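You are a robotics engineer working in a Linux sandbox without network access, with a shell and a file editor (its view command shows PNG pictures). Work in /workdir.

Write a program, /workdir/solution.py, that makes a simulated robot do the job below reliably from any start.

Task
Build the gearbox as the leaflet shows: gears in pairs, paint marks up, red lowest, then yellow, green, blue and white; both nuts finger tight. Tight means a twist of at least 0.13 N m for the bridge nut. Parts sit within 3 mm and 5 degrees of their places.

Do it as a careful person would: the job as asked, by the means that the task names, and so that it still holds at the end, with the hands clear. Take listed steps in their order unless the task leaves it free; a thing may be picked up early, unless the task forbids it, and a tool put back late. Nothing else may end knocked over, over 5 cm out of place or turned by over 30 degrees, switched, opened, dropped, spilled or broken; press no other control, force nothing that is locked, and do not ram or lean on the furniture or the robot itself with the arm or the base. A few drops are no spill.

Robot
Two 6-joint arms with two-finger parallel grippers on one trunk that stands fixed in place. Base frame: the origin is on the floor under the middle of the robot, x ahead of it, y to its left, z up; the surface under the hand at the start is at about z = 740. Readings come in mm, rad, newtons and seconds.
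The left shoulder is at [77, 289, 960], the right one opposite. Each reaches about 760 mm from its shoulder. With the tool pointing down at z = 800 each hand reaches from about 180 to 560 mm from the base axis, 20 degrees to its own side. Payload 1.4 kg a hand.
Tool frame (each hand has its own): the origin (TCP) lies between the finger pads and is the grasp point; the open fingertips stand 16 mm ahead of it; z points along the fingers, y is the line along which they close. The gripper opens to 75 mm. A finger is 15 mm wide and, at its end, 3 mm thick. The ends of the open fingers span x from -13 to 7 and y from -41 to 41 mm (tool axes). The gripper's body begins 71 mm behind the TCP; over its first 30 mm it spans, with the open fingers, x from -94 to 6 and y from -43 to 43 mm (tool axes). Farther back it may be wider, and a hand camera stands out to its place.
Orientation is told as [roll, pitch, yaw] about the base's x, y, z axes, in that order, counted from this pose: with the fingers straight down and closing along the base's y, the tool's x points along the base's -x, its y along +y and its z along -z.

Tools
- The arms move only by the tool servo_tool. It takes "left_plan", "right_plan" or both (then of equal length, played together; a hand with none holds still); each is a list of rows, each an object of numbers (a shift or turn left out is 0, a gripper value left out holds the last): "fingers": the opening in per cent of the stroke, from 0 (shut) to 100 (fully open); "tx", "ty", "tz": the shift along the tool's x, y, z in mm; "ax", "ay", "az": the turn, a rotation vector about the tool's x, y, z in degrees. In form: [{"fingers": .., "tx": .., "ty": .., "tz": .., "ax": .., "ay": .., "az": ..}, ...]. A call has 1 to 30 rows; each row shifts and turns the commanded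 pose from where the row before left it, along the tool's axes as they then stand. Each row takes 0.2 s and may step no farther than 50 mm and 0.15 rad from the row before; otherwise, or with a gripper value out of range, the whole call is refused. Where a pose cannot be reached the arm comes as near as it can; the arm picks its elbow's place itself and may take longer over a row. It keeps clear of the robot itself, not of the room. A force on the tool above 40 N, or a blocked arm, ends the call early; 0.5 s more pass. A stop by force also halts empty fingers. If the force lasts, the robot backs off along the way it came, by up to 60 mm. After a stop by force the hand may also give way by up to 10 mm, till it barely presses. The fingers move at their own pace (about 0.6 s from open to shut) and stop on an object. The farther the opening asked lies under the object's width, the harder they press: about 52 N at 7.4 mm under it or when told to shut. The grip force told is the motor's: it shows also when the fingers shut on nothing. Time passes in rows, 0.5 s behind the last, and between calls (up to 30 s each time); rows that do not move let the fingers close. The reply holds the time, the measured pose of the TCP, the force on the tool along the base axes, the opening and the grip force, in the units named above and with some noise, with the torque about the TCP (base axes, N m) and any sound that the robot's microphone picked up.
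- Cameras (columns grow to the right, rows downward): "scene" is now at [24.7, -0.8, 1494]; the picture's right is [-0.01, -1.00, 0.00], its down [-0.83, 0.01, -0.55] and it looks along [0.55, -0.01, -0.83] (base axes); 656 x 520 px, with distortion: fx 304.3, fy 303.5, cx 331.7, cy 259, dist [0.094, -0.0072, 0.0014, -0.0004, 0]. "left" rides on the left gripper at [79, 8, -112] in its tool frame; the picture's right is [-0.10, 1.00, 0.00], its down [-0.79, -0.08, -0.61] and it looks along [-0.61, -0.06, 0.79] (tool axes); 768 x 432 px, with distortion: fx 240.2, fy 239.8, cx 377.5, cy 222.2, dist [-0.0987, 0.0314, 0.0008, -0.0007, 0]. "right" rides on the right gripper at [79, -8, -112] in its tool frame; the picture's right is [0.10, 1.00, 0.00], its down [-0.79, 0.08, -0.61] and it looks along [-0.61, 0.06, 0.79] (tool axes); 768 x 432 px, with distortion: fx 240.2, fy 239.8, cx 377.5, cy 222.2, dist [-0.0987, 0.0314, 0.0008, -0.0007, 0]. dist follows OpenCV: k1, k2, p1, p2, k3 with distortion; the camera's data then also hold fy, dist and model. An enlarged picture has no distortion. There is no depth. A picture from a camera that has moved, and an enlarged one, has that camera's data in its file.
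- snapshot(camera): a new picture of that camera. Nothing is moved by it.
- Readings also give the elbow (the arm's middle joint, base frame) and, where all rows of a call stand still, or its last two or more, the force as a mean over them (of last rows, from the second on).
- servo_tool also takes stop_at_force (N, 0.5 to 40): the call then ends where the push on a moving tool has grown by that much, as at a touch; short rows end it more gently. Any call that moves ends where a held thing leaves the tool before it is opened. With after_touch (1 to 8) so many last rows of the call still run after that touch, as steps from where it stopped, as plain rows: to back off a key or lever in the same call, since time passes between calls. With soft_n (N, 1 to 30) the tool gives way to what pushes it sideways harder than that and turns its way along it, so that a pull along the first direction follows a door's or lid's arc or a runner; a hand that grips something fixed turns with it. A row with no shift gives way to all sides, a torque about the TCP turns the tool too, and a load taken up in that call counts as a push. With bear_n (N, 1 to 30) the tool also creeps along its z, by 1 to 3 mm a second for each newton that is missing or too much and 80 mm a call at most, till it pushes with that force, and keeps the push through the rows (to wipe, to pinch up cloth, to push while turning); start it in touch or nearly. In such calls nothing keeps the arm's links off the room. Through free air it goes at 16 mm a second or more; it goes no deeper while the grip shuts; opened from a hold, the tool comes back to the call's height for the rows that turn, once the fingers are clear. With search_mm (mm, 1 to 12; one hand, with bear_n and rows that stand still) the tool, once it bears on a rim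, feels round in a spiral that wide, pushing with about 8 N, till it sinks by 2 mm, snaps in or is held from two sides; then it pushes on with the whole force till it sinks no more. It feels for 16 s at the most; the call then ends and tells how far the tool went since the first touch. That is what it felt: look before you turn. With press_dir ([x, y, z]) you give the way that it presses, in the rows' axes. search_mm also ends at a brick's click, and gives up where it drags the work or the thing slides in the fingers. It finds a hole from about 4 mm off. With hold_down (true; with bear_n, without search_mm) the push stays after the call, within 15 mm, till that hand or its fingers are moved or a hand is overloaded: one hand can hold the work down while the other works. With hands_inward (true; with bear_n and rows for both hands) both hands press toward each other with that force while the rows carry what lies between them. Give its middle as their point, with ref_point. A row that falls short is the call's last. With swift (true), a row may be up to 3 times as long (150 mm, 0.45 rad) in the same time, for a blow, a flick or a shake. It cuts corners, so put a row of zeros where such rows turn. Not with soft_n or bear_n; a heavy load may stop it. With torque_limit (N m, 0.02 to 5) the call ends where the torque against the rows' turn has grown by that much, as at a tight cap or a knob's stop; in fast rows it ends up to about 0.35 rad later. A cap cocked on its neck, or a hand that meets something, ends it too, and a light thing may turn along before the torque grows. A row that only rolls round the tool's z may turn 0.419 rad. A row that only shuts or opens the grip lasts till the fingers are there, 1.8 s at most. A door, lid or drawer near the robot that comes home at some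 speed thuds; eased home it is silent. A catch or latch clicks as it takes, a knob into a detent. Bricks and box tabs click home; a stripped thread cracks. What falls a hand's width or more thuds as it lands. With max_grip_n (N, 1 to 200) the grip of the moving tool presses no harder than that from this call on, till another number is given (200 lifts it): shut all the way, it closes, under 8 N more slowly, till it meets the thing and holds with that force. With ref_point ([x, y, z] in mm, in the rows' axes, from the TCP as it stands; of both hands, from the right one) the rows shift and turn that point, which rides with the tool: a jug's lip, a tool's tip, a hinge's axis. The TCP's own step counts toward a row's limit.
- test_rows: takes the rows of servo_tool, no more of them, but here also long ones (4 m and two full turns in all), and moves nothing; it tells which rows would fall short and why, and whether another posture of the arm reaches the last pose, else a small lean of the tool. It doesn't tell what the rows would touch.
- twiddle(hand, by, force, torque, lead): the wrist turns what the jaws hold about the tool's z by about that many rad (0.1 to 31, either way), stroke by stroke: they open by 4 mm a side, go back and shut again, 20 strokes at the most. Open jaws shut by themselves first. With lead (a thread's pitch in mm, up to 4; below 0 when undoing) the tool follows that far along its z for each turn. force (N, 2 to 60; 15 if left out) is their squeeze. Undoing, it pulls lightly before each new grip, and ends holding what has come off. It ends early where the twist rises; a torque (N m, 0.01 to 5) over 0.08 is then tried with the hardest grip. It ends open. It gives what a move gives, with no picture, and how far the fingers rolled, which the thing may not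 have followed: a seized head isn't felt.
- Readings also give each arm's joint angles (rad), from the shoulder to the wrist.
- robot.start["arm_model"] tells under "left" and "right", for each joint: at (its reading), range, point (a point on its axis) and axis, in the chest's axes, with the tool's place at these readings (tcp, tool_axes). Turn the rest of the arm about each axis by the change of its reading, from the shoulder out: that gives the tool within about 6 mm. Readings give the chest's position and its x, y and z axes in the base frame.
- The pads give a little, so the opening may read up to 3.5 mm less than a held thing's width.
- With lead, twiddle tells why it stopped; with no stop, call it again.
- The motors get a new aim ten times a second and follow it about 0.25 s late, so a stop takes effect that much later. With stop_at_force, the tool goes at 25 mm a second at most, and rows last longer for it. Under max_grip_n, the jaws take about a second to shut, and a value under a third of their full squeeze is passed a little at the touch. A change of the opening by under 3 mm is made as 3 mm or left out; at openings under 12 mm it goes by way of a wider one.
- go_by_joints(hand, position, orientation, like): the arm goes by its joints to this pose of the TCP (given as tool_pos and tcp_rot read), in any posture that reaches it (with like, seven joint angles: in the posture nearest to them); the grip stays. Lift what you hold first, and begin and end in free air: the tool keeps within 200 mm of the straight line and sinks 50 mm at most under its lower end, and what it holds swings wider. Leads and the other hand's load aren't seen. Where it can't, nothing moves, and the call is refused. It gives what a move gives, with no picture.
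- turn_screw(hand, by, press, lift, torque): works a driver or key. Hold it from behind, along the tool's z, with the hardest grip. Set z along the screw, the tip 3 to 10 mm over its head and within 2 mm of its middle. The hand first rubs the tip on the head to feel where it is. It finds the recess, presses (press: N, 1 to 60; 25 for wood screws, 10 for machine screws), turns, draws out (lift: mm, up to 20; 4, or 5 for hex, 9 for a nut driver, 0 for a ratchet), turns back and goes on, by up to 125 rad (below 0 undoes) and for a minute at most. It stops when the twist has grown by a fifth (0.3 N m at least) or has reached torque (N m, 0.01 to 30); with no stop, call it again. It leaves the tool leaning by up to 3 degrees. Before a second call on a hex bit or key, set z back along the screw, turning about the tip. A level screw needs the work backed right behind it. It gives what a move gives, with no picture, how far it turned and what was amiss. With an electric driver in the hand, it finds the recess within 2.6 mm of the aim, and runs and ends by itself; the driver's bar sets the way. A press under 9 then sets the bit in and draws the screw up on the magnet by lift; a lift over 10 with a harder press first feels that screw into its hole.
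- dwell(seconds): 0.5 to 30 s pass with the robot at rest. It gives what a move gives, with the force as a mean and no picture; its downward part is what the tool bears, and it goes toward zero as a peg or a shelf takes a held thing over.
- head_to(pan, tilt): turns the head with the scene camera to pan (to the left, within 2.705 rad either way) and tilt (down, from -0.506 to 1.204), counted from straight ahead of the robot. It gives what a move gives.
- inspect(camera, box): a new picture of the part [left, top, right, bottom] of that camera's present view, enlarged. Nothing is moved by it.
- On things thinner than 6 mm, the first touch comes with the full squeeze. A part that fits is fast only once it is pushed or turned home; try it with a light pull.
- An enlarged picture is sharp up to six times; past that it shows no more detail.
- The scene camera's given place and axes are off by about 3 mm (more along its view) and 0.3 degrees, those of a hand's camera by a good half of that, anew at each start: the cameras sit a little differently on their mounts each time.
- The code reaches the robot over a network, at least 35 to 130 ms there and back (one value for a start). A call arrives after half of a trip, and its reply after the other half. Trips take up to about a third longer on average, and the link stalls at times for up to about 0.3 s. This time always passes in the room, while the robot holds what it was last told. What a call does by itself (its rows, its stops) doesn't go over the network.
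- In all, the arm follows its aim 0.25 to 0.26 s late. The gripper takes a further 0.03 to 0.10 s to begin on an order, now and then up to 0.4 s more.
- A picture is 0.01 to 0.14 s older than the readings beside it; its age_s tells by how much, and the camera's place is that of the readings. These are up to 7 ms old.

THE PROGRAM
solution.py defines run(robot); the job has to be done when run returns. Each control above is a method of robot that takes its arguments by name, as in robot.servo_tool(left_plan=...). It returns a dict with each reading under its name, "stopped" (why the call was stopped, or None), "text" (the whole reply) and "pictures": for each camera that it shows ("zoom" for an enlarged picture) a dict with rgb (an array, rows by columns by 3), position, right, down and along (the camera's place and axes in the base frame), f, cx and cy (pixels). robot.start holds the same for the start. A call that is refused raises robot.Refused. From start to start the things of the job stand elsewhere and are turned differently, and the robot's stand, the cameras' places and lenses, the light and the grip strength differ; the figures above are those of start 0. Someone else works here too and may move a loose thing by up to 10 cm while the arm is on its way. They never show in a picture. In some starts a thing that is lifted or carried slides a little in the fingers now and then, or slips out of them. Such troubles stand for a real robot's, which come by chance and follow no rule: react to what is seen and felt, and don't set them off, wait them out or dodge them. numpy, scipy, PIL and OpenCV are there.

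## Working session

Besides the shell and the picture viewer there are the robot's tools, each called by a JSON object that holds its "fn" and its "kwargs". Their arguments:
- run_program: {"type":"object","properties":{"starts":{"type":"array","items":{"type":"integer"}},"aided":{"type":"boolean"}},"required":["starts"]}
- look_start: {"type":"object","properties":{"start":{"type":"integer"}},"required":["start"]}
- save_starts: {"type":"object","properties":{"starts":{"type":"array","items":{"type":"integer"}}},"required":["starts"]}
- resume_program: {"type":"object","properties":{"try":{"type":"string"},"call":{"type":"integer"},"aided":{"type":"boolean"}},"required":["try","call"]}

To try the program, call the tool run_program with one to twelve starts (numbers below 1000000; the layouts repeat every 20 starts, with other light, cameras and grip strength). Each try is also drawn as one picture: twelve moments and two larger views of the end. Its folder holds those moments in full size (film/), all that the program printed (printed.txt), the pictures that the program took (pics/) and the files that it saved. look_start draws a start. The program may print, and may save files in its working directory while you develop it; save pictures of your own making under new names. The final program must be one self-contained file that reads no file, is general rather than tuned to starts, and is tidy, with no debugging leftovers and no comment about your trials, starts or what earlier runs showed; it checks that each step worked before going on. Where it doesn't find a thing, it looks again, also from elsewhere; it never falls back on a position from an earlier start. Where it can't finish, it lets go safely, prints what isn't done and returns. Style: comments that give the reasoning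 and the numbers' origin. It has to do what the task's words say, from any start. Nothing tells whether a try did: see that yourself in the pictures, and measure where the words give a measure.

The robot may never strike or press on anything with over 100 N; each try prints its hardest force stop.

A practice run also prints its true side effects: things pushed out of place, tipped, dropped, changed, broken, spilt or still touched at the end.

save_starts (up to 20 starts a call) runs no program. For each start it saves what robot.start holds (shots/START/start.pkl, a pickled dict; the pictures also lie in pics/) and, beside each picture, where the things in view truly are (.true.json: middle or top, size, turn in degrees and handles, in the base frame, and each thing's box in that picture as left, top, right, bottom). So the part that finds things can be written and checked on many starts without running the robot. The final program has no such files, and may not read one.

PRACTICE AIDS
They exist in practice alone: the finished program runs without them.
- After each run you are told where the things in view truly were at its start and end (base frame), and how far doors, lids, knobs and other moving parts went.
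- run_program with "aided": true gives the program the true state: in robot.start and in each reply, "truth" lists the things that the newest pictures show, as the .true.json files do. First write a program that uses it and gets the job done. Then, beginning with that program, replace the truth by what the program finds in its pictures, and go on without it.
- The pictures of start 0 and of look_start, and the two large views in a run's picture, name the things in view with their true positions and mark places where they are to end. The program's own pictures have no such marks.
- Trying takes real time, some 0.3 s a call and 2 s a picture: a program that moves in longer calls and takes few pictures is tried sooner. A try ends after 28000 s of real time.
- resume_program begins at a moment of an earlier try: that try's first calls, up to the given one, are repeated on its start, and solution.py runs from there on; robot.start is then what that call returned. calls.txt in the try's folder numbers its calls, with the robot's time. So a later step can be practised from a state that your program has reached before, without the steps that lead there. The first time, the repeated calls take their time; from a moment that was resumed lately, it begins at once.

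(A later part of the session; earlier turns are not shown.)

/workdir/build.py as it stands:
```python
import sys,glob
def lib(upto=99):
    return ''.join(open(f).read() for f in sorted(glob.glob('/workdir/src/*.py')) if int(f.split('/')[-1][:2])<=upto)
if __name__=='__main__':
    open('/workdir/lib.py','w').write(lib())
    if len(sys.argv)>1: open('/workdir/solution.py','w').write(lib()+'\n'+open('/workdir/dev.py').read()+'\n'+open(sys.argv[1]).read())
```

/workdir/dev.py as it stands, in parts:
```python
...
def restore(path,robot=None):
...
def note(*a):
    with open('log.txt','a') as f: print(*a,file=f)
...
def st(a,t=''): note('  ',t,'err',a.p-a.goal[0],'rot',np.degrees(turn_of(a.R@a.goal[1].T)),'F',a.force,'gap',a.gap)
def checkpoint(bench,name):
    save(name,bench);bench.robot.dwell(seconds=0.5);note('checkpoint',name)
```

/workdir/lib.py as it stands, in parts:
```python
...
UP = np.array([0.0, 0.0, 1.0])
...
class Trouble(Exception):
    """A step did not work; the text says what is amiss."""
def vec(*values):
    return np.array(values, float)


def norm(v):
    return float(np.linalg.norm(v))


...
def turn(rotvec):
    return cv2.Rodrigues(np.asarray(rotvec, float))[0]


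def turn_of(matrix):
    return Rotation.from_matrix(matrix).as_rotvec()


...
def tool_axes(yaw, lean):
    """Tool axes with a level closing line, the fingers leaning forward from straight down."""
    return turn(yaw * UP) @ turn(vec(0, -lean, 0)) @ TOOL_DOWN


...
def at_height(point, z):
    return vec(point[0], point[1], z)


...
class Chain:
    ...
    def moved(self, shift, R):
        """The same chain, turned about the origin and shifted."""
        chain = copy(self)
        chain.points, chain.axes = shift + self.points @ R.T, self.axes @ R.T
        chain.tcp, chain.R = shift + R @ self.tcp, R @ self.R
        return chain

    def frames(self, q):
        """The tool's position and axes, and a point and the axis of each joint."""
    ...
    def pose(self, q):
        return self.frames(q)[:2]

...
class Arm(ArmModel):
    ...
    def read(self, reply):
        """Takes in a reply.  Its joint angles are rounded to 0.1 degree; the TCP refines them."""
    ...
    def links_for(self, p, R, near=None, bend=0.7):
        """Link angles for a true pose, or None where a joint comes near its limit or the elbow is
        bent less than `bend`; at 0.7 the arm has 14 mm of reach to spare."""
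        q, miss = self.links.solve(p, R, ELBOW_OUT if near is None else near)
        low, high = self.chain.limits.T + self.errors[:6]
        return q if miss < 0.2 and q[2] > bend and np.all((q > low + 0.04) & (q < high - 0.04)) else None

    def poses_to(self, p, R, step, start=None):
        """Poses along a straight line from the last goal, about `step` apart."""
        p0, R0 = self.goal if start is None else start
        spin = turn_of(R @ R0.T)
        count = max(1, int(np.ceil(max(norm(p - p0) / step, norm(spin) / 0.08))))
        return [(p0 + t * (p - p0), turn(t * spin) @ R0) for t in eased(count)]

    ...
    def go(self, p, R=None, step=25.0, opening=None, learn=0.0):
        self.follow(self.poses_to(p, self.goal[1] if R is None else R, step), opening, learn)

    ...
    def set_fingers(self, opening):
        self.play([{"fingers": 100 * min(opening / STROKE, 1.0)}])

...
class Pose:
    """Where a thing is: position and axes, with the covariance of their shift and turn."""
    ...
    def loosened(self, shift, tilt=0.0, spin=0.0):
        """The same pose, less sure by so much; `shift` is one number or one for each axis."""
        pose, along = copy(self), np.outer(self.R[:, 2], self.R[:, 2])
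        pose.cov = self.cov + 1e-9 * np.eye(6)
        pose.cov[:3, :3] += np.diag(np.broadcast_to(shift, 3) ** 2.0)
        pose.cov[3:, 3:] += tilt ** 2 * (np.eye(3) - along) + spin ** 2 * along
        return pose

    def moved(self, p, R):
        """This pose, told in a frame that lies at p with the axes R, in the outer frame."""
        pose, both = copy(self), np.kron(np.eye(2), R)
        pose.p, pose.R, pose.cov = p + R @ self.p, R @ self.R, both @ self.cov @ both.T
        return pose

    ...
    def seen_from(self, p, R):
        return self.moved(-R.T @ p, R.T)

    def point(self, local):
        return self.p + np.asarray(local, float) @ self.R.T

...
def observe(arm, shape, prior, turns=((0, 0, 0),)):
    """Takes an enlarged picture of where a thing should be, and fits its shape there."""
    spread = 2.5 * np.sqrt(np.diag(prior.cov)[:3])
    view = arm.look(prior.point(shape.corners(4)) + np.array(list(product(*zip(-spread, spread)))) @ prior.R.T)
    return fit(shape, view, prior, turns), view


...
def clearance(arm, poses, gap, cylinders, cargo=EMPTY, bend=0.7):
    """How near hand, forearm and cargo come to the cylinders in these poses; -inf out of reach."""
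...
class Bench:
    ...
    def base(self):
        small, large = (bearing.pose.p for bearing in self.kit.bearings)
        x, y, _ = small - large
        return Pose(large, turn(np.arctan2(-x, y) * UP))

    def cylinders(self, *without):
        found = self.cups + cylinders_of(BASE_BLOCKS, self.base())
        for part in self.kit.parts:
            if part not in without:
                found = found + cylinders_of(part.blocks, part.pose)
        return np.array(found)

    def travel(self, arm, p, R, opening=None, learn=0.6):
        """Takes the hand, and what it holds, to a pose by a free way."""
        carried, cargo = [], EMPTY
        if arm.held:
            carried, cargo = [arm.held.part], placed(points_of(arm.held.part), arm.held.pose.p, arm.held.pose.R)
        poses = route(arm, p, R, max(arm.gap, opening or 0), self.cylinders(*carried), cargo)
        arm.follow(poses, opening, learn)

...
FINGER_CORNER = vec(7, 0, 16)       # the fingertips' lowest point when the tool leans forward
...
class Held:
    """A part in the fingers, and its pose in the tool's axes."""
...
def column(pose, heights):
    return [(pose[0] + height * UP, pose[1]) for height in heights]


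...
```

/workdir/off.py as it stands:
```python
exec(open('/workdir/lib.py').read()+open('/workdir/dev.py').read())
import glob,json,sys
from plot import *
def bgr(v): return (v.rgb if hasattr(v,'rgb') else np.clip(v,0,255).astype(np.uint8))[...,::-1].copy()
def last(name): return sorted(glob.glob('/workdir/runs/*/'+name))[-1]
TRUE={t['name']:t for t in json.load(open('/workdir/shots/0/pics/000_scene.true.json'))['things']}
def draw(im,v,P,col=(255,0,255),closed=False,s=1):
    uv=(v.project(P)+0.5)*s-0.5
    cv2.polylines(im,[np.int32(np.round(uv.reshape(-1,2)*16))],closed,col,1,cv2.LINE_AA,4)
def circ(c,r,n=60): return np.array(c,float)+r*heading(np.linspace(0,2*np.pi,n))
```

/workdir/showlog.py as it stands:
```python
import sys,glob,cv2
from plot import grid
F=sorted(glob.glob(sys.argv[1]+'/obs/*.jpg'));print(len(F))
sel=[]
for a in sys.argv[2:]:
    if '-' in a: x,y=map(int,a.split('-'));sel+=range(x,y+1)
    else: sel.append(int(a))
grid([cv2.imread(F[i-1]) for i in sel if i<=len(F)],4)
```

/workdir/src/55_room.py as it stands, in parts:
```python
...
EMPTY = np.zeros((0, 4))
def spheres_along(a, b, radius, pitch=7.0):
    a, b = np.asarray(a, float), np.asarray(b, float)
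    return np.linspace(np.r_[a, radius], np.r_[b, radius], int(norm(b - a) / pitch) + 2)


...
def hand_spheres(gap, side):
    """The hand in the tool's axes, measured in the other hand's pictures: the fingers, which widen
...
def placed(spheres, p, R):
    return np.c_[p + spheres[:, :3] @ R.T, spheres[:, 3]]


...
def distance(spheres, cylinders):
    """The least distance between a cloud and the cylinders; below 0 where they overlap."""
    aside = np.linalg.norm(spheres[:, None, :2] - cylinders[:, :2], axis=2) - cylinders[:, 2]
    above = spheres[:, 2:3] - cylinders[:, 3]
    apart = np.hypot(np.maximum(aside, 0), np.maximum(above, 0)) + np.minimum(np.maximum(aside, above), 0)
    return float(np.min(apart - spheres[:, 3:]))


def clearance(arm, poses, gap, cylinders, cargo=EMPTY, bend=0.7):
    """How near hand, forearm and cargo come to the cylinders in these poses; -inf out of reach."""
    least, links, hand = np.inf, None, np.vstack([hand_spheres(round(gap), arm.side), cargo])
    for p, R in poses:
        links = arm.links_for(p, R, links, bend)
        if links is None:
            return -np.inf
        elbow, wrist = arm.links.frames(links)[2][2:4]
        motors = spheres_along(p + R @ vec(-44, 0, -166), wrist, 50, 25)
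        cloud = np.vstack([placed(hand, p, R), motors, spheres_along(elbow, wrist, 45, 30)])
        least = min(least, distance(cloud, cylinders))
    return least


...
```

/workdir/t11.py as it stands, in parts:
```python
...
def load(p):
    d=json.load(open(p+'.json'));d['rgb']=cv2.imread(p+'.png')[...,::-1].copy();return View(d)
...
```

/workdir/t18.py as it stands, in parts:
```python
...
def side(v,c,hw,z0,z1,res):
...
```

View /workdir/pics/m.png

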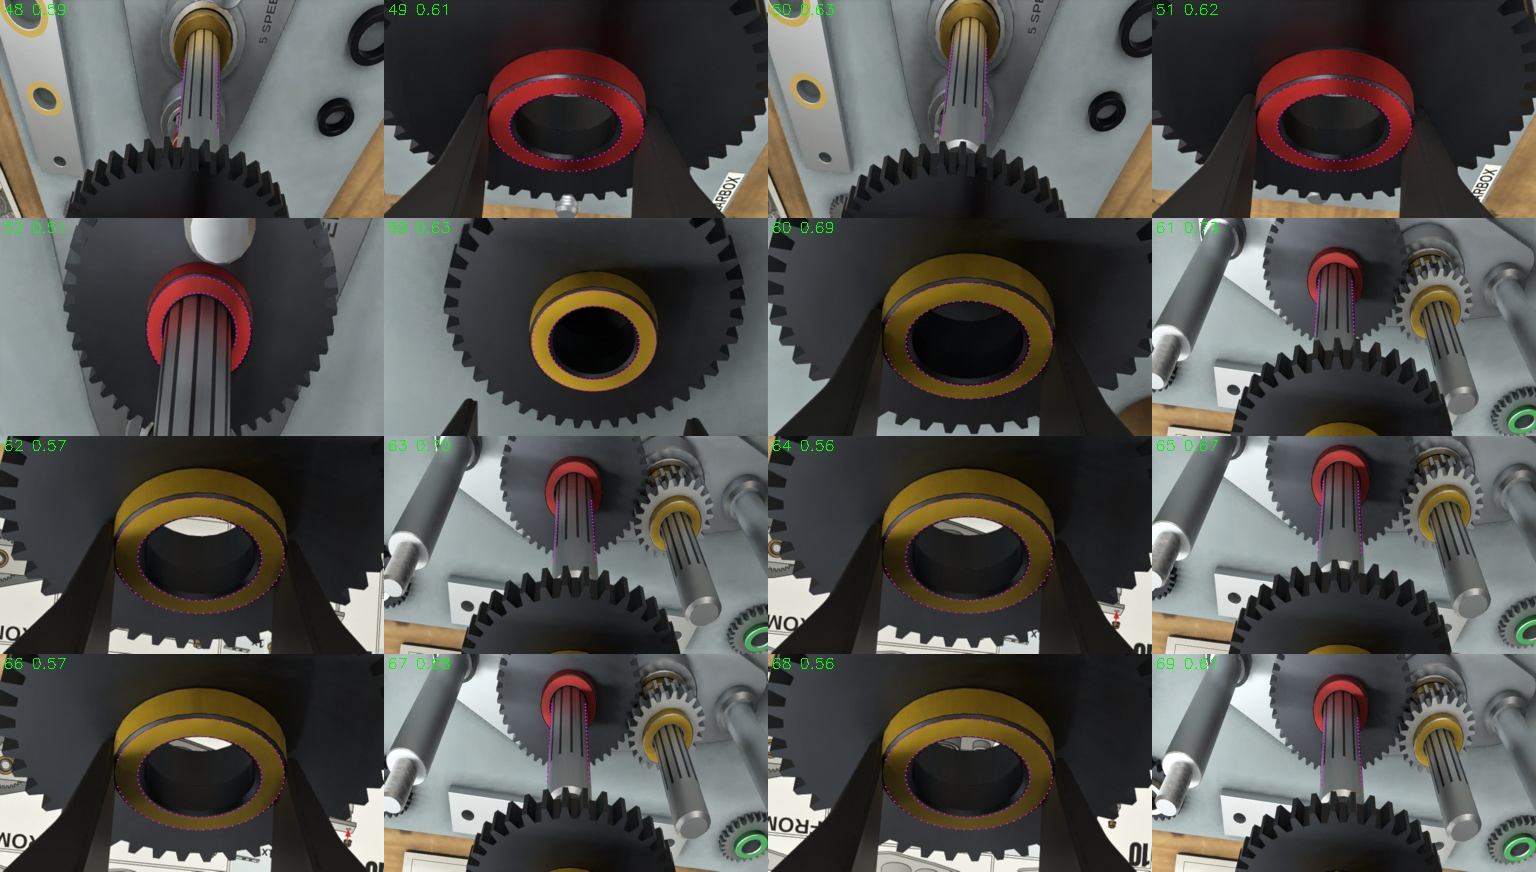

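```bash
cd /workdir && tail -5 runs/020_start6/calls.txt | cut -c1-200; tail -32 runs/020_start6/log.txt | cut -c1-150; ls runs/020_start6/film; grep -c . runs/020_start6/calls.txt; grep plan runs/020_start6/log.txt
```

```text
438 622.3 s servo_tool
439 623.5 s servo_tool
440 623.6 s inspect
441 628.2 s servo_tool
442 629.2 s dwell
   lower err [ 0.3  -0.31  3.73] rot [ 0.07 -0.39 -0.05] F [ 2.4  0.4 -0.4] gap 33.9
  obs 104 0.75 [465.97 -55.46 884.31] d [ 0.29 -0.43 -0.41] [ 0.01  0.15 -0.  ] t 567
seated [ 0.29 -0.43 -0.41]
== small sleeve 70.994799099
plan left 1.6 lean 0.35 yaws [-1.32 -1.13]
  obs 105 0.77 [345.64  -3.35 763.64] d [-2.21 -0.81 -0.37] [-0.07  0.31 -0.  ] t 577
   at err [ 0.52 -1.33  0.55] rot [-0.19 -0.23 -0.25] F [-0.8 -0.2  3.7] gap 44.2
  obs 106 0.75 [345.23  -1.56 785.48] d [ 0.1   0.58 -0.23] [-0.14  0.98  0.12] t 583
held small sleeve [ 0.63 -0.42 -0.33] [ 0.45 -0.36 -0.22] gap 26.6
  obs 107 0.52 [467.86   6.12 911.26] d [ 0.94  0.09 -0.06] [-0.03  0.62 -0.  ] t 586
  obs 108 0.57 [467.68   6.03 942.27] d [ 0.25 -0.03 -0.04] [-0.2  -0.17 10.33] t 586
held small sleeve [-0.12  0.02  0.2 ] [-0.02 -0.05  0.03] gap 26.6
line_up 0.2 at 23
   lower err [ 0.18 -0.12 -1.77] rot [-0.04  0.09  0.07] F [10.2 -7.3  2.7] gap 26.6
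   lower err [ 0.43 -0.29 -0.79] rot [-0.11  0.    0.06] F [ 7.5 -5.3  2.4] gap 26.6
  obs 109 0.38 [467.49   7.07 896.69] d [-0.37  0.95  0.43] [0.1  0.01 0.  ] t 594
seated [-0.37  0.95  0.43]
== large sleeve 74.181282078
plan right 2.3 lean 0.25 yaws [1.42 0.03]
  obs 110 0.66 [347.33 -63.04 763.77] d [-0.16 -0.46 -0.23] [-0.37  0.16  0.  ] t 604
   at err [1.   0.76 0.86] rot [ 0.15 -0.14  0.02] F [-0.5 -0.9  1.7] gap 49.0
  obs 111 0.70 [345.84 -64.98 784.94] d [-0.15 -0.2  -0.51] [-0.65  0.41 -0.02] t 610
held large sleeve [ 0.13 -0.35  0.52] [-0.06  0.16  0.06] gap 31.7
  obs 112 0.53 [465.79 -54.97 911.63] d [ 0.11  0.06 -0.09] [-0.91 -0.26 -0.  ] t 616
  obs 113 0.70 [464.23 -54.21 944.4 ] d [0.   0.03 0.1 ] [  0.16   0.29 -79.28] t 616
held large sleeve [0.01 0.03 0.01] [ 0.05  0.04 -0.01] gap 31.7
line_up 0.3 at 23
   lower err [ 0.36 -0.26 -0.86] rot [-0.05  0.   -0.08] F [6.5 4.2 1.1] gap 31.7
   lower err [ 0.47  0.02 -0.75] rot [-0.03 -0.12 -0.1 ] F [9.  4.9 2.2] gap 31.7
  obs 114 0.50 [465.37 -55.05 896.2 ] d [-0.41 -0.08 -0.43] [-0.08  0.18  0.  ] t 624
seated [-0.41 -0.08 -0.43]
checkpoint stacked
00_0s.png
01_38s.png
02_62s.png
03_88s.png
04_125s.png
05_159s.png
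06_216s.png
07_269s.png
08_334s.png
09_417s.png
10_518s.png
11_629s.png
442
plan left 7.5 lean 0.45 yaws [-0.15 -0.63]
plan right 7.5 lean 0.45 yaws [0.   0.53]
plan left 8.5 lean 0.35 yaws [-0.69 -1.13]
plan right 6.2 lean 0.25 yaws [0.27 0.28]
plan left 3.0 lean 0.35 yaws [-0.15 -0.88]
plan right 8.0 lean 0.35 yaws [0.22 1.03]
plan left 6.5 lean 0.45 yaws [-0.46 -1.13]
plan right 8.0 lean 0.35 yaws [-0.13  1.03]
plan left 5.5 lean 0.45 yaws [-0.29 -1.13]
plan right 7.1 lean 0.35 yaws [0.14 1.03]
plan left 7.0 lean 0.45 yaws [-0.33 -0.13]
plan right 8.0 lean 0.35 yaws [-0.14  1.03]
plan left 7.0 lean 0.45 yaws [-0.16 -0.88]
plan right 8.0 lean 0.35 yaws [0.16 1.03]
plan left 1.6 lean 0.35 yaws [-1.32 -1.13]
plan right 2.3 lean 0.25 yaws [1.42 0.03]
```

```bash
cd /workdir && cat t31.py | head -60; cat plot.py | head -40
```

```text
exec(open('off.py').read())
arms,P=restore('runs/013_start1/state.pkl');P=dict(P)
def spare(a,p,R):
    # how far the pose could move outward before the arm is stretched
    out=unit((p-vec(57,a.side*300,0))*[1,1,0]);lo,hi=-80,120
    for i in range(9):
        m=(lo+hi)/2;q,e=a.links.solve(p+m*out,R,ELBOW_OUT)
        if e<0.3: lo=m
        else: hi=m
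    return lo
a=arms[1]
q=ELBOW_OUT.copy()
for q3 in (0.1,.24,.4,.5,.6,.7,.8,.9,1.):
    q[2]=q3;pts=a.chain.frames(q)[2];print(q3,'%.1f'%norm(pts[3]-pts[1]),end='; ')
print()
mid=P['bridge'].point(BRIDGE_MIDDLE);print(mid,[x.errors[:6]*57.3 for x in arms])
for a in arms:
  for dy in (0,30,60,100,150):
    for yaw in (90,80,70,60):
      R=[tool_axes(-a.side*np.radians(yaw),np.radians(l)) for l in (20,30,40,50)]
      print(a.name[0],dy,yaw,['%.0f'%spare(a,mid+vec(0,a.side*dy,-10.5+15)-r@vec(7,0,16),r) for r in R],end=' | ')
    print()
for a in arms:
  print(a.name,'place',['%.0f'%spare(a,vec(482,-27,935)-r@vec(7,0,16),r) for r in [tool_axes(-a.side*np.pi/2,np.radians(l)) for l in (20,30,40,50)]])
import numpy as np, cv2
COL=[(200,0,0),(0,0,220),(0,150,0),(0,140,220),(160,0,160),(90,90,90)]
def panel(series,w=300,h=240,title='',line=False):
    im=np.full((h,w,3),255,np.uint8)
    X=np.concatenate([s[0] for s in series]);Y=np.concatenate([s[1] for s in series])
    x0,x1,y0,y1=X.min(),X.max()+1e-9,Y.min(),Y.max()+1e-9
    f=lambda x,y:(int(10+(x-x0)/(x1-x0)*(w-20)),int(h-20-(y-y0)/(y1-y0)*(h-50)))
    if x0<0<x1: cv2.line(im,f(0,y0),f(0,y1),(200,200,200))
    if y0<0<y1: cv2.line(im,f(x0,0),f(x1,0),(200,200,200))
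    for s,c in zip(series,COL*4):
        p=[f(x,y) for x,y in zip(*s)]
        for a in p: cv2.circle(im,a,2,c,-1)
        if line: cv2.polylines(im,[np.array(p)],False,c)
    cv2.putText(im,'%s y %.3g..%.3g'%(title,y0,y1),(4,14),0,0.45,(0,0,0));cv2.putText(im,'x %.3g..%.3g'%(x0,x1),(4,h-4),0,0.45,(0,0,0))
    cv2.rectangle(im,(0,0),(w-1,h-1),(0,0,0))
    return im
def grid(ims,cols,out='/workdir/pics/m.png'):
    h=max(i.shape[0] for i in ims);w=max(i.shape[1] for i in ims)
    ims=[cv2.copyMakeBorder(i,0,h-i.shape[0],0,w-i.shape[1],0) for i in ims]
    ims=list(ims)+[0*ims[0]]*((-len(ims))%cols)
    cv2.imwrite(out,np.vstack([np.hstack(ims[i:i+cols]) for i in range(0,len(ims),cols)]))
```

```bash
cd /workdir && cat > t32.py <<'E'
exec(open('off.py').read())
b=restore('runs/020_start6/stacked.pkl')
for p in b.kit.parts: print(p.name,p.pose.p,np.degrees(turn_of(p.pose.R)))
print(b.cups)
for a in b.arms: print(np.degrees(a.errors[:6]),a.chain.limits.T)
E
python t32.py; cat runs/020_start6/printed.txt; python - <<'E'
import json
d=json.load(open('/workdir/shots/0/pics/000_scene.true.json'))
for t in d['things']: print({k:v for k,v in t.items() if k!='box'})
E
```

```text
thin shaft [467.86   6.12 911.26] [-0.03  0.62 -0.  ]
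thick shaft [465.79 -54.97 911.63] [-0.91 -0.26 -0.  ]
small collar [465.55   5.55 789.66] [-0.02  0.06 -0.  ]
large collar [467.05 -58.16 789.7 ] [ 0.02 -0.   -0.  ]
red bright gear [467.04   5.13 807.47] [0.01 0.03 0.  ]
red dark gear [467.11 -58.02 808.4 ] [0.06 0.03 0.  ]
yellow bright gear [466.8    5.79 826.87] [ 0.08  0.06 -0.  ]
yellow dark gear [467.75 -57.51 826.37] [0.09 0.   0.  ]
green bright gear [467.77   5.53 846.02] [-0.03 -0.06 -0.  ]
green dark gear [467.45 -57.42 846.42] [-0.02  0.06 -0.  ]
blue bright gear [468.49   5.92 864.51] [-0.03  0.26 -0.  ]
blue dark gear [467.35 -57.42 865.27] [-0.06 -0.    0.  ]
white bright gear [466.99   5.67 884.01] [ 0.07  0.16 -0.  ]
white dark gear [465.97 -55.46 884.31] [ 0.01  0.15 -0.  ]
small sleeve [467.49   7.07 896.69] [0.1  0.01 0.  ]
large sleeve [465.37 -55.05 896.2 ] [-0.08  0.18  0.  ]
bridge [590.97 -57.55 763.99] [-0.01  0.02 -0.33]
first nut [508.37 311.69 764.98] [-0.    0.01  1.18]
second nut [438.75 312.06 764.99] [0.   0.   1.22]
small bearing [465.62   5.2  781.36] [0.15 0.3  0.  ]
large bearing [465.69 -57.8  781.56] [-0.02  0.17 -0.  ]
[(np.float64(583.0787558513907), np.float64(220.8831836721391), 17, 773.0), (np.float64(580.6204197425869), np.float64(-297.74005705068635), 17, 773.0)]
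[-0.29  0.32  0.35  1.28  1.09  1.85] [[-2.58 -1.54  0.03 -1.54  0.03 -2.06]
 [ 3.02  2.06  3.05  1.54  3.11  2.06]]
[ 1.29  0.24 -0.03 -0.27  2.1   1.24] [[-2.58 -1.54  0.03 -1.54  0.03 -2.06]
 [ 3.02  2.06  3.05  1.54  3.11  2.06]]
{'name': 'thin gear shaft', 'centre': [590.0, 225.0, 829.0], 'size': [17.0, 17.0, 155.0], 'yaw': -90.0, 'tilt': 0, 'foot_top_z': [752.0, 907.0]}
{'name': 'small thrust collar', 'centre': [360.0, 65.0, 756.0], 'size': [33.0, 33.0, 8.0], 'yaw': -90.0, 'tilt': 0, 'foot_top_z': [752.0, 760.0]}
{'name': 'red marked bright gear', 'centre': [495.0, 240.0, 761.0], 'size': [34.0, 34.0, 19.0], 'yaw': -90.0, 'tilt': 0, 'foot_top_z': [752.0, 771.0]}
{'name': 'yellow marked bright gear', 'centre': [375.0, 150.0, 761.0], 'size': [42.0, 42.0, 19.0], 'yaw': -90.0, 'tilt': 0, 'foot_top_z': [752.0, 771.0]}
{'name': 'green marked bright gear', 'centre': [585.0, 150.0, 761.0], 'size': [50.0, 50.0, 19.0], 'yaw': -90.0, 'tilt': 0, 'foot_top_z': [752.0, 771.0]}
{'name': 'blue marked bright gear', 'centre': [485.0, 160.0, 761.0], 'size': [58.0, 58.0, 19.0], 'yaw': -90.0, 'tilt': 0, 'foot_top_z': [752.0, 771.0]}
{'name': 'white marked bright gear', 'centre': [390.0, 250.0, 761.0], 'size': [66.0, 66.0, 19.0], 'yaw': -90.0, 'tilt': 0, 'foot_top_z': [752.0, 771.0]}
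{'name': 'small shaft sleeve', 'centre': [355.0, 0.0, 758.0], 'size': [28.0, 28.0, 12.0], 'yaw': -90.0, 'tilt': 0, 'foot_top_z': [752.0, 764.0]}
{'name': 'thick gear shaft', 'centre': [590.0, -295.0, 829.0], 'size': [22.0, 22.0, 155.0], 'yaw': -90.0, 'tilt': 0, 'foot_top_z': [752.0, 907.0]}
{'name': 'large thrust collar', 'centre': [360.0, -125.0, 756.0], 'size': [38.0, 38.0, 8.0], 'yaw': -90.0, 'tilt': 0, 'foot_top_z': [752.0, 760.0]}
{'name': 'red marked dark gear', 'centre': [375.0, -225.0, 761.0], 'size': [86.0, 86.0, 19.0], 'yaw': -90.0, 'tilt': 0, 'foot_top_z': [752.0, 771.0]}
{'name': 'yellow marked dark gear', 'centre': [510.0, -355.0, 761.0], 'size': [78.0, 78.0, 19.0], 'yaw': -90.0, 'tilt': 0, 'foot_top_z': [752.0, 771.0]}
{'name': 'green marked dark gear', 'centre': [490.0, -235.0, 761.0], 'size': [70.0, 70.0, 19.0], 'yaw': -90.0, 'tilt': 0, 'foot_top_z': [752.0, 771.0]}
{'name': 'blue marked dark gear', 'centre': [395.0, -345.0, 761.0], 'size': [62.0, 62.0, 19.0], 'yaw': -90.0, 'tilt': 0, 'foot_top_z': [752.0, 771.0]}
{'name': 'white marked dark gear', 'centre': [587.0, -210.0, 761.0], 'size': [54.0, 54.0, 19.0], 'yaw': -90.0, 'tilt': 0, 'foot_top_z': [752.0, 771.0]}
{'name': 'large shaft sleeve', 'centre': [355.0, -60.0, 758.0], 'size': [33.0, 33.0, 12.0], 'yaw': -90.0, 'tilt': 0, 'foot_top_z': [752.0, 764.0]}
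```

View /workdir/runs/020_start6/film/11_629s.png

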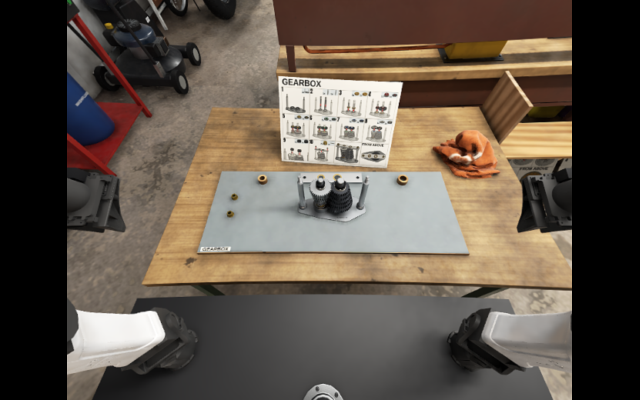

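```bash
cd /workdir && cat > t32.py <<'E'
exec(open('off.py').read())
b=restore('runs/020_start6/stacked.pkl');br=b.kit.bridge
def bar_grip(pose, along, way, lean, skew=0.0):
    x, y, _ = way * pose.R[:, 1]
    R = tool_axes(np.arctan2(y, x) + skew, lean)
    return pose.point((0, along, -10.7)) - R @ FINGER_CORNER, R
cyl=b.cylinders(br)
a=b.arms[1]
for along in (25,0,-30,-70):
  for skew in (10,15,20,25,30):
    out=[]
    for lean in (.55,.65,.75,.85):
        g=bar_grip(br.pose,along,1,lean,-np.radians(skew))
        gap=44/np.cos(np.radians(skew))+18*np.tan(np.radians(skew))+8
        q=a.links_for(*g,bend=0.1);q2=a.links_for(*column(g,[25])[0],bend=.1)
        out.append('%s/%s %5.1f'%('%.2f'%q[2] if q is not None else ' -- ','%.2f'%q2[2] if q2 is not None else ' -- ',clearance(a,column(g,(25,10,0)),gap,cyl,bend=0.3)))
    print(along,skew,'%.0f'%gap,' | '.join(out))
seat=Pose(at_height(b.base().p,911),b.base().R)
for a in b.arms:
  for lean in (.45,.55,.65,.75,.85):
    g=bar_grip(seat,25,-a.side,lean)
    print(a.name,lean,[None if q is None else round(q[2],2) for q in (a.links_for(*c,bend=.1) for c in column(g,(0,30,50)))],clearance(a,[g],54,np.array([c for c in cyl if c[3]>913]),bend=.3))
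E
python t32.py
```

```text
25 10 56  -- / --   -inf |  -- / --   -inf | 0.68/0.64  17.1 | 0.86/0.84  15.8
25 15 58  -- / --   -inf | 0.59/0.53  13.2 | 0.83/0.81  12.4 | 1.00/0.99   9.5
25 20 61  -- / --   -inf | 0.73/0.69   9.2 | 0.95/0.93   7.3 | 1.11/1.10   4.3
25 25 65 0.47/0.36  10.4 | 0.83/0.80   6.3 | 1.04/1.02   3.1 | 1.20/1.19   0.7
25 30 69 0.60/0.54  10.7 | 0.91/0.88   5.6 | 1.11/1.10   1.2 | 1.27/1.26  -5.8
0 10 56  -- / --   -inf | 0.54/0.47  24.2 | 0.77/0.74  24.7 | 0.92/0.90  25.5
0 15 58 0.24/ --   -inf | 0.72/0.68  19.4 | 0.91/0.89  19.7 | 1.05/1.04  19.9
0 20 61 0.55/0.47  14.1 | 0.84/0.80  14.1 | 1.02/1.00  13.6 | 1.16/1.15  12.9
0 25 65 0.67/0.62   9.3 | 0.93/0.90   8.2 | 1.11/1.09   7.8 | 1.25/1.24   5.6
0 30 69 0.76/0.71   5.9 | 1.00/0.98   3.4 | 1.18/1.16   1.8 | 1.32/1.31  -0.3
-30 10 56 0.34/ --   -inf | 0.68/0.63  33.8 | 0.84/0.81  28.0 | 0.96/0.94  18.0
-30 15 58 0.59/0.52  30.9 | 0.82/0.78  31.5 | 0.98/0.95  32.6 | 1.10/1.08  24.3
-30 20 61 0.71/0.67  27.0 | 0.93/0.90  27.6 | 1.08/1.06  28.4 | 1.21/1.19  29.3
-30 25 65 0.81/0.77  21.7 | 1.01/0.99  21.9 | 1.17/1.15  22.4 | 1.30/1.29  23.1
-30 30 69 0.88/0.84  16.1 | 1.08/1.06  16.2 | 1.24/1.22  16.0 | 1.37/1.36  16.1
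-70 10 56 0.60/0.53  38.3 | 0.77/0.73  22.9 | 0.89/0.86   7.2 | 0.98/0.97  -8.7
-70 15 58 0.74/0.69  40.3 | 0.90/0.87  25.1 | 1.02/1.00   9.9 | 1.13/1.11  -3.7
-70 20 61 0.84/0.80  44.3 | 1.00/0.98  30.3 | 1.13/1.11  17.4 | 1.24/1.23   8.0
-70 25 65 0.92/0.88  42.8 | 1.09/1.06  38.2 | 1.22/1.20  27.9 | 1.33/1.32  21.2
-70 30 69 0.98/0.95  40.1 | 1.16/1.13  37.3 | 1.30/1.28  35.0 | 1.41/1.40  33.5
left 0.45 [np.float64(0.7), np.float64(0.37), None] 49.12736513706919
left 0.55 [np.float64(0.92), np.float64(0.75), np.float64(0.58)] 41.105574991670785
left 0.65 [np.float64(1.08), np.float64(0.96), np.float64(0.85)] 34.9559604267018
left 0.75 [np.float64(1.22), np.float64(1.12), np.float64(1.03)] 31.443128851247067
left 0.85 [np.float64(1.35), np.float64(1.25), np.float64(1.18)] 31.163059811304066
right 0.45 [np.float64(0.99), np.float64(0.84), np.float64(0.7)] 49.12736513706918
right 0.55 [np.float64(1.12), np.float64(0.99), np.float64(0.88)] 41.10557499167077
right 0.65 [np.float64(1.23), np.float64(1.11), np.float64(1.02)] 34.95596042670177
right 0.75 [np.float64(1.32), np.float64(1.22), np.float64(1.14)] 31.443128851247018
right 0.85 [np.float64(1.41), np.float64(1.32), np.float64(1.25)] 31.163059811304052
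```

```bash
cd /workdir && cat > e13.py <<'E'
def bar_grip(pose, along, way, lean, skew=0.0):
    x, y, _ = way * pose.R[:, 1]
    R = tool_axes(np.arctan2(y, x) + skew, lean)
    return pose.point((0, along, -10.7)) - R @ FINGER_CORNER, R
def run(robot):
    b=restore('/workdir/runs/020_start6/stacked.pkl',robot);br=b.kit.bridge;a=b.arms[1]
    g=bar_grip(br.pose,25,1,.75,-.26)
    b.travel(a,*column(g,[30])[0],opening=68)
    br.pose,v=observe(a,br.shape,br.pose.loosened((4,4,1),.01,.03))
    p,R=bar_grip(br.pose,25,1,.75,-.26)
    a.go(p+10*UP,R,step=8,learn=.6);a.go(p,step=4);st(a,'at')
    for k in range(3):
        a.set_fingers(0);st(a,'shut');note(a.reply['text'])
        turns=[(0,0,-t) for t in np.arange(0,.3,.03)] if k==0 else [(0,0,-t) for t in (0,.03,.06)]
        br.pose,v=observe(a,br.shape,br.pose.loosened((4,2,.5),.01,.03),turns)
        note('in hand',br.pose.seen_from(a.p,a.R).R[:,1])
        if k<2: a.set_fingers(a.gap+8)
    a.held=Held(br,br.pose.seen_from(a.p,a.R));a.posture.load=br.mass
    a.go(p+25*UP,step=8,learn=.3);st(a,'lifted')
    h,a.held=a.held,None
    pose,v=observe(a,br.shape,h.pose.moved(a.p,a.R).loosened(1,.02,.02));a.held=h;h.pose=pose.seen_from(a.p,a.R)
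    checkpoint(b,'lifted')
E
python build.py e13.py
```

```text
(no output)
```

{"fn": "resume_program", "kwargs": {"try": "020_start6", "call": 442}}

```text
start 6: the program crashed; ended at 629 s after 0 calls; force stops 0; side effects: none; picture: runs/021_start6/film.png
truly, at the start (base frame, mm): thin gear shaft middle [590.0, 225.0, 829.0], turned -90.0 degrees; small thrust collar middle [360.0, 65.0, 756.0], turned -90.0 degrees; red marked bright gear middle [495.0, 240.0, 761.0], turned -90.0 degrees; yellow marked bright gear middle [375.0, 150.0, 761.0], turned -90.0 degrees; green marked bright gear middle [585.0, 150.0, 761.0], turned -90.0 degrees; blue marked bright gear middle [485.0, 160.0, 761.0], turned -90.0 degrees; white marked bright gear middle [390.0, 250.0, 761.0], turned -90.0 degrees; small shaft sleeve middle [355.0, 0.0, 758.0], turned -90.0 degrees; thick gear shaft middle [590.0, -295.0, 829.0], turned -90.0 degrees; large thrust collar middle [360.0, -125.0, 756.0], turned -90.0 degrees; red marked dark gear middle [375.0, -225.0, 761.0], turned -90.0 degrees; yellow marked dark gear middle [510.0, -355.0, 761.0], turned -90.0 degrees; green marked dark gear middle [490.0, -235.0, 761.0], turned -90.0 degrees; blue marked dark gear middle [395.0, -345.0, 761.0], turned -90.0 degrees; white marked dark gear middle [587.0, -210.0, 761.0], turned -90.0 degrees; large shaft sleeve middle [355.0, -60.0, 758.0], turned -90.0 degrees
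truly, at the end (base frame, mm): thin gear shaft middle [475.0, 8.0, 834.0], turned -117.0 degrees; small thrust collar middle [475.0, 8.0, 786.0], turned -115.0 degrees; red marked bright gear middle [475.0, 8.0, 799.0], turned -133.0 degrees; yellow marked bright gear middle [475.0, 8.0, 818.0], turned -129.0 degrees; green marked bright gear middle [475.0, 8.0, 837.0], turned -139.0 degrees; blue marked bright gear middle [475.0, 8.0, 856.0], turned -79.0 degrees; white marked bright gear middle [475.0, 8.0, 875.0], turned -131.0 degrees; small shaft sleeve middle [475.0, 8.0, 891.0], turned -79.0 degrees; thick gear shaft middle [474.0, -53.0, 835.0], turned -59.0 degrees; large thrust collar middle [475.0, -54.0, 786.0], turned -90.0 degrees; red marked dark gear middle [475.0, -54.0, 799.0], turned -44.0 degrees; yellow marked dark gear middle [475.0, -53.0, 818.0], turned -24.0 degrees; green marked dark gear middle [474.0, -53.0, 837.0], turned -40.0 degrees; blue marked dark gear middle [474.0, -53.0, 856.0], turned -23.0 degrees; white marked dark gear middle [473.0, -52.0, 875.0], turned -41.0 degrees; large shaft sleeve middle [473.0, -52.0, 891.0], turned -170.0 degrees
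Traceback (most recent call last):
  File "solution.py", line 1496, in run
    b.travel(a,*column(g,[30])[0],opening=68)
    ~~~~~~~~^^^^^^^^^^^^^^^^^^^^^^^^^^^^^^^^^
  File "solution.py", line 1199, in travel
    poses = route(arm, p, R, max(arm.gap, opening or 0), self.cylinders(*carried), cargo)
  File "solution.py", line 1133, in route
    raise Trouble(f"the {arm.name} hand finds no free way")
<run_path>.Trouble: the right hand finds no free way
```

```bash
cd /workdir && cat > t33.py <<'E'
exec(open('off.py').read())
b=restore('runs/020_start6/stacked.pkl');br=b.kit.bridge
exec(open('e13.py').read())
a=b.arms[1]
g=column(bar_grip(br.pose,25,1,.75,-.26),[30])[0]
cyl=b.cylinders()
print(g[0],a.goal[0],clearance(a,[g],75,cyl,bend=.55),clearance(a,[g],68,cyl,bend=.55),clearance(a,[a.goal],75,cyl,bend=.55),a.gap)
for t,ps in enumerate(a.poses_to(*g,30)): print(ps[0],clearance(a,[ps],68,cyl,bend=.3),a.links_for(*ps,bend=.1))
for h in (0,30,60,90,120): print(h,a.links_for(g[0]+h*UP,g[1],bend=.1))
E
python t33.py
```

```text
[589.59 -38.14 799.76] [ 270. -450. 1000.] 8.456675892855973 11.933219747820246 314.09708743465126 42.6
[ 277.32 -440.57  995.42] 304.5080684307683 [-0.56 -0.11  1.86  1.14  1.39 -0.59]
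[ 287.8  -427.06  988.85] 286.9378021926096 [-0.51 -0.11  1.89  1.1   1.38 -0.57]
[ 301.08 -409.95  980.53] 264.99717289991156 [-0.44 -0.1   1.92  1.06  1.37 -0.55]
[ 316.78 -389.71  970.69] 239.5227231586817 [-0.36 -0.08  1.95  1.    1.35 -0.53]
[ 334.53 -366.83  959.57] 211.36573678511397 [-0.28 -0.06  1.97  0.93  1.33 -0.51]
[ 353.96 -341.8   947.39] 181.39516119064643 [-0.2  -0.01  1.98  0.85  1.31 -0.5 ]
[ 374.7  -315.07  934.4 ] 150.52752471202155 [-0.11  0.04  1.98  0.77  1.29 -0.49]
[ 396.36 -287.15  920.83] 119.82466784793128 [-0.04  0.12  1.97  0.69  1.27 -0.49]
[ 418.59 -258.51  906.9 ] 88.105420001064 [ 0.03  0.2   1.93  0.61  1.24 -0.5 ]
[ 441.   -229.63  892.86] 54.9103543775136 [ 0.1   0.3   1.88  0.55  1.21 -0.52]
[ 463.23 -200.99  878.93] 22.021304041145573 [ 0.15  0.4   1.81  0.5   1.18 -0.55]
[ 484.89 -173.06  865.36] -6.0386764531206945 [ 0.2   0.51  1.72  0.47  1.15 -0.58]
[ 505.63 -146.34  852.37] -4.111449087173913 [ 0.24  0.62  1.61  0.45  1.11 -0.62]
[ 525.06 -121.3   840.19] -3.8713803314336364 [ 0.27  0.72  1.49  0.46  1.08 -0.65]
[542.81 -98.43 829.07] 3.6708143622374174 [ 0.3   0.83  1.35  0.48  1.05 -0.69]
[558.51 -78.19 819.23] 3.4207047255499603 [ 0.32  0.93  1.21  0.52  1.03 -0.73]
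[571.79 -61.08 810.91] 4.8964444629967545 [ 0.34  1.03  1.06  0.56  1.   -0.76]
[582.27 -47.57 804.34] 8.539996138020072 [ 0.35  1.12  0.92  0.62  0.99 -0.79]
[589.59 -38.14 799.76] 11.933219747820154 [ 0.36  1.19  0.8   0.67  0.97 -0.81]
0 [ 0.36  1.19  0.8   0.67  0.97 -0.81]
30 [ 0.36  1.17  0.74  0.76  0.97 -0.81]
60 [ 0.36  1.16  0.63  0.87  0.97 -0.81]
90 [ 0.36  1.2   0.42  1.04  0.97 -0.81]
120 None
```

```bash
cd /workdir && python - <<'E'
import re
s=open('src/55_room.py').read()
i=s.index('def clearance(')
s=s[:i]+'''def clearance(arm, poses, gap, cylinders, cargo=EMPTY, bend=0.7, floor=-np.inf):
    """How near hand, forearm and cargo come to the cylinders in these poses; -inf out of reach.
    It looks no further once the room is under `floor`."""
    least, links, hand = np.inf, None, np.vstack([hand_spheres(round(gap), arm.side), cargo])
    for p, R in poses:
        links = arm.links_for(p, R, links, bend)
        if links is None:
            return -np.inf
        elbow, wrist = arm.links.frames(links)[2][2:4]
        motors = spheres_along(p + R @ vec(-44, 0, -166), wrist, 50, 25)
        cloud = np.vstack([placed(hand, p, R), motors, spheres_along(elbow, wrist, 45, 30)])
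        least = min(least, distance(cloud, cylinders))
        if least < floor:
            break
    return least


def detours(p0, R0, p, R):
    """Ways between two poses as lists of legs, the shortest first: straight, over what is between
    them, or round it on the near or the far side."""
    ways = []
    for rise, aside, share in product((0, 15, 30, 50, 80, 120, 170, 230), (0, -60, -130, 60, 120), (0.5, 0, 1)):
        level = min(p0[2], p[2]) + rise
        a, b = (at_height(end, max(end[2], level)) for end in (p0, p))
        via = (a + b) / 2 + vec(aside, 0, 0), turn(share * turn_of(R @ R0.T)) @ R0
        corners = [(p0, R0), (a, R0), via, (b, R), (p, R)] if rise or aside or share != 0.5 else [(p0, R0), (p, R)]
        legs = [(a, b) for a, b in zip(corners, corners[1:]) if norm(a[0] - b[0]) + norm(a[1] - b[1]) > 1e-3]
        ways.append((sum(norm(a[0] - b[0]) for a, b in legs) + 20 * abs(share - 0.5), legs))
    return [legs for _, legs in sorted(ways, key=lambda way: way[0])]


def route(arm, p, R, gap, cylinders, cargo):
    """Poses that lead to p, R by the shortest way that has room to spare, else by the roomiest."""
    room_at = lambda poses, floor: clearance(arm, poses, gap, cylinders, cargo, 0.55, floor)
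    ends = min(room_at([end], -np.inf) for end in (arm.goal, (p, R)))    # no way has more room
    most, best = min(0, ends - 3), None
    for legs in detours(*arm.goal, p, R):
        room = room_at([pose for a, b in legs for pose in arm.poses_to(*b, 12, a)], most + 0.5)
        if room > most + 0.5:
            most, best = room, [pose for a, b in legs for pose in arm.poses_to(*b, 30, a)] or [(p, R)]
        if most > min(18, ends - 2):
            break
    if best is None:
        raise Trouble(f"the {arm.name} hand finds no free way")
    return best
'''
open('src/55_room.py','w').write(s)
E
python build.py e13.py; cat >> t33.py <<'E'
t=time.time();r=route(a,*g,68,cyl,EMPTY);print(time.time()-t,np.array([x[0] for x in r]),clearance(a,r,68,cyl,bend=.55))
E
python t33.py | tail -32
```

```text
[542.81 -98.43 829.07] 3.6708143622374174 [ 0.3   0.83  1.35  0.48  1.05 -0.69]
[558.51 -78.19 819.23] 3.4207047255499603 [ 0.32  0.93  1.21  0.52  1.03 -0.73]
[571.79 -61.08 810.91] 4.8964444629967545 [ 0.34  1.03  1.06  0.56  1.   -0.76]
[582.27 -47.57 804.34] 8.539996138020072 [ 0.35  1.12  0.92  0.62  0.99 -0.79]
[589.59 -38.14 799.76] 11.933219747820154 [ 0.36  1.19  0.8   0.67  0.97 -0.81]
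0 [ 0.36  1.19  0.8   0.67  0.97 -0.81]
30 [ 0.36  1.17  0.74  0.76  0.97 -0.81]
60 [ 0.36  1.16  0.63  0.87  0.97 -0.81]
90 [ 0.36  1.2   0.42  1.04  0.97 -0.81]
120 None
2.1590733528137207 [[ 280.32 -442.41  996.31]
 [ 296.23 -430.69  990.61]
 [ 316.74 -415.6   983.28]
 [ 340.81 -397.88  974.66]
 [ 367.43 -378.29  965.14]
 [ 395.57 -357.58  955.07]
 [ 424.22 -336.49  944.81]
 [ 452.37 -315.77  934.74]
 [ 478.99 -296.18  925.22]
 [ 503.06 -278.47  916.6 ]
 [ 523.56 -263.38  909.27]
 [ 539.48 -251.66  903.57]
 [ 549.79 -244.07  899.88]
 [ 552.18 -231.73  893.88]
 [ 556.09 -211.49  884.04]
 [ 561.09 -185.59  871.45]
 [ 566.75 -156.31  857.21]
 [ 572.63 -125.9   842.43]
 [ 578.29  -96.61  828.19]
 [ 583.29  -70.72  815.6 ]
 [ 587.21  -50.47  805.76]
 [ 589.59  -38.14  799.76]] 11.93321974782014
```

{"fn": "resume_program", "kwargs": {"try": "020_start6", "call": 442}}

```text
start 6: the program ran to its end; ended at 650 s after 15 calls; force stops 0; side effects: gearbox bridge is still touched; picture: runs/022_start6/film.png
truly, at the start (base frame, mm): thin gear shaft middle [590.0, 225.0, 829.0], turned -90.0 degrees; small thrust collar middle [360.0, 65.0, 756.0], turned -90.0 degrees; red marked bright gear middle [495.0, 240.0, 761.0], turned -90.0 degrees; yellow marked bright gear middle [375.0, 150.0, 761.0], turned -90.0 degrees; green marked bright gear middle [585.0, 150.0, 761.0], turned -90.0 degrees; blue marked bright gear middle [485.0, 160.0, 761.0], turned -90.0 degrees; white marked bright gear middle [390.0, 250.0, 761.0], turned -90.0 degrees; small shaft sleeve middle [355.0, 0.0, 758.0], turned -90.0 degrees; thick gear shaft middle [590.0, -295.0, 829.0], turned -90.0 degrees; large thrust collar middle [360.0, -125.0, 756.0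], turned -90.0 degrees; red marked dark gear middle [375.0, -225.0, 761.0], turned -90.0 degrees; yellow marked dark gear middle [510.0, -355.0, 761.0], turned -90.0 degrees; green marked dark gear middle [490.0, -235.0, 761.0], turned -90.0 degrees; blue marked dark gear middle [395.0, -345.0, 761.0], turned -90.0 degrees; white marked dark gear middle [587.0, -210.0, 761.0], turned -90.0 degrees; large shaft sleeve middle [355.0, -60.0, 758.0], turned -90.0 degrees
truly, at the end (base frame, mm): thin gear shaft middle [475.0, 8.0, 834.0], turned -117.0 degrees; small thrust collar middle [475.0, 8.0, 786.0], turned -115.0 degrees; red marked bright gear middle [475.0, 8.0, 799.0], turned -133.0 degrees; yellow marked bright gear middle [475.0, 8.0, 818.0], turned -129.0 degrees; green marked bright gear middle [475.0, 8.0, 837.0], turned -139.0 degrees; blue marked bright gear middle [475.0, 8.0, 856.0], turned -79.0 degrees; white marked bright gear middle [475.0, 8.0, 875.0], turned -131.0 degrees; small shaft sleeve middle [475.0, 8.0, 891.0], turned -79.0 degrees; thick gear shaft middle [474.0, -53.0, 835.0], turned -59.0 degrees; large thrust collar middle [475.0, -54.0, 786.0], turned -90.0 degrees; red marked dark gear middle [475.0, -54.0, 799.0], turned -44.0 degrees; yellow marked dark gear middle [475.0, -53.0, 818.0], turned -24.0 degrees; green marked dark gear middle [474.0, -53.0, 837.0], turned -40.0 degrees; blue marked dark gear middle [474.0, -53.0, 856.0], turned -23.0 degrees; white marked dark gear middle [474.0, -53.0, 875.0], turned -40.0 degrees; large shaft sleeve middle [473.0, -52.0, 891.0], turned -170.0 degrees
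```

```bash
cd /workdir && cat runs/022_start6/log.txt | cut -c1-400; python showlog.py runs/022_start6 1-5
```

```text
  obs 1 0.73 [591.81 -60.21 763.22] d [ 0.84 -2.65 -0.77] [-0.4   0.08 -0.04] t 637
   at err [ 1.1  -0.85  1.06] rot [ 0.01 -0.15 -0.12] F [-2.4 -0.2  1.2] gap 67.5
   shut err [2.3  0.1  1.48] rot [ 0.81 -0.38 -0.01] F [-5.7 -1.3  1.3] gap 43.5
clock: 641.3
left_tool_pos: [273.8, 457.7, 1002.5]
left_tcp_rot: [0.024, -0.339, -0.023]
left_ft_force: [-1.0, -1.8, -0.5]
left_mean force: [-0.78, -1.69, -1.17]
left_torque: [0.05, -0.02, 0.03]
left_finger_gap: 37.8
left_gripper_force: 0.1
left_joint angles: [-0.654, -0.148, 0.0, 1.864, 1.143, 1.381, -0.648]
left_elbow: [45.1, 288.1, 1221.0]
right_tool_pos: [601.7, -39.8, 775.2]
right_tcp_rot: [-0.005, -0.801, 1.34]
right_ft_force: [-5.7, -1.3, 1.3]
right_mean force: [-3.16, -0.81, 1.78]
right_torque: [-0.03, -0.02, -0.02]
right_finger_gap: 43.5
right_gripper_force: 53.1
right_joint angles: [0.323, 1.229, 0.0, 0.827, 0.585, 0.916, -0.843]
right_elbow: [314.9, -215.2, 1048.9]
right joints allow a turn about the tool's z of: [0.698, -1.222]
chest position: [-0.2, 0.0, 959.9]
chest axes: [[1.0, 0.0, 0.0], [0.0, 1.0, 0.0], [0.0, 0.0, 1.0]]
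head pan, tilt: [-0.002, 0.998]
  obs 2 0.32 [587.57 -58.81 764.16] d [-4.25  1.39  0.94] [-0.58  0.15 -1.92] t 641
in hand [-0.7   0.22  0.68]
   shut err [ 2.62 -0.09  2.  ] rot [ 0.81 -0.46 -0.03] F [0.8 0.5 0.2] gap 43.5
clock: 644.9
left_tool_pos: [273.8, 457.8, 1002.6]
left_tcp_rot: [0.024, -0.339, -0.023]
left_ft_force: [-0.8, -1.8, -0.5]
left_mean force: [-1.0, -1.42, -0.96]
left_torque: [0.01, -0.03, 0.04]
left_finger_gap: 37.8
left_gripper_force: 0.0
left_joint angles: [-0.656, -0.148, 0.0, 1.864, 1.145, 1.381, -0.648]
left_elbow: [45.1, 288.1, 1221.0]
right_tool_pos: [601.8, -39.5, 775.7]
right_tcp_rot: [-0.007, -0.801, 1.342]
right_ft_force: [0.8, 0.5, 0.2]
right_mean force: [0.66, 0.49, 0.57]
right_torque: [0.01, -0.11, -0.03]
right_finger_gap: 43.5
right_gripper_force: 52.8
right_joint angles: [0.323, 1.227, 0.0, 0.827, 0.585, 0.916, -0.843]
right_elbow: [314.9, -215.2, 1048.9]
right joints allow a turn about the tool's z of: [0.524, -1.222]
chest position: [-0.2, 0.0, 959.9]
chest axes: [[1.0, 0.0, 0.0], [0.0, 1.0, 0.0], [0.0, 0.0, 1.0]]
head pan, tilt: [-0.002, 0.998]
  obs 3 0.35 [587.35 -57.6  764.44] d [-0.21  1.21  0.28] [-0.62  0.16 -3.41] t 645
in hand [-0.7   0.2   0.69]
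   shut err [ 2.7  -0.25  2.  ] rot [ 0.77 -0.49 -0.06] F [3.4 1.3 1.3] gap 43.5
clock: 647.5
left_tool_pos: [273.8, 457.8, 1002.6]
left_tcp_rot: [0.024, -0.339, -0.023]
left_ft_force: [-0.8, -1.1, -1.1]
left_mean force: [-0.91, -1.34, -1.01]
left_torque: [0.08, -0.03, 0.05]
left_finger_gap: 37.8
left_gripper_force: 0.1
left_joint angles: [-0.656, -0.148, 0.0, 1.864, 1.145, 1.381, -0.648]
left_elbow: [45.1, 288.1, 1221.0]
right_tool_pos: [601.9, -39.6, 775.7]
right_tcp_rot: [-0.007, -0.801, 1.342]
right_ft_force: [3.4, 1.3, 1.3]
right_mean force: [2.85, 0.84, 0.43]
right_torque: [-0.11, -0.08, -0.08]
right_finger_gap: 43.5
right_gripper_force: 53.0
right_joint angles: [0.323, 1.227, 0.0, 0.829, 0.585, 0.918, -0.843]
right_elbow: [314.9, -215.2, 1048.9]
right joints allow a turn about the tool's z of: [0.524, -1.222]
chest position: [-0.2, 0.0, 959.9]
chest axes: [[1.0, 0.0, 0.0], [0.0, 1.0, 0.0], [0.0, 0.0, 1.0]]
head pan, tilt: [-0.002, 0.998]
  obs 4 0.36 [588.85 -57.3  764.5 ] d [1.5  0.31 0.06] [-0.63  0.18 -3.14] t 648
in hand [-0.7   0.2   0.69]
   lifted err [-1.43 -0.75 -9.11] rot [0.26 0.88 0.07] F [-5.5 -2.1 -6.1] gap 43.5
  obs 5 0.29 [585.23 -57.59 778.66] d [-0.07  0.13 -0.21] [-1.16  1.42 -3.13] t 649
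checkpoint lifted
5
```

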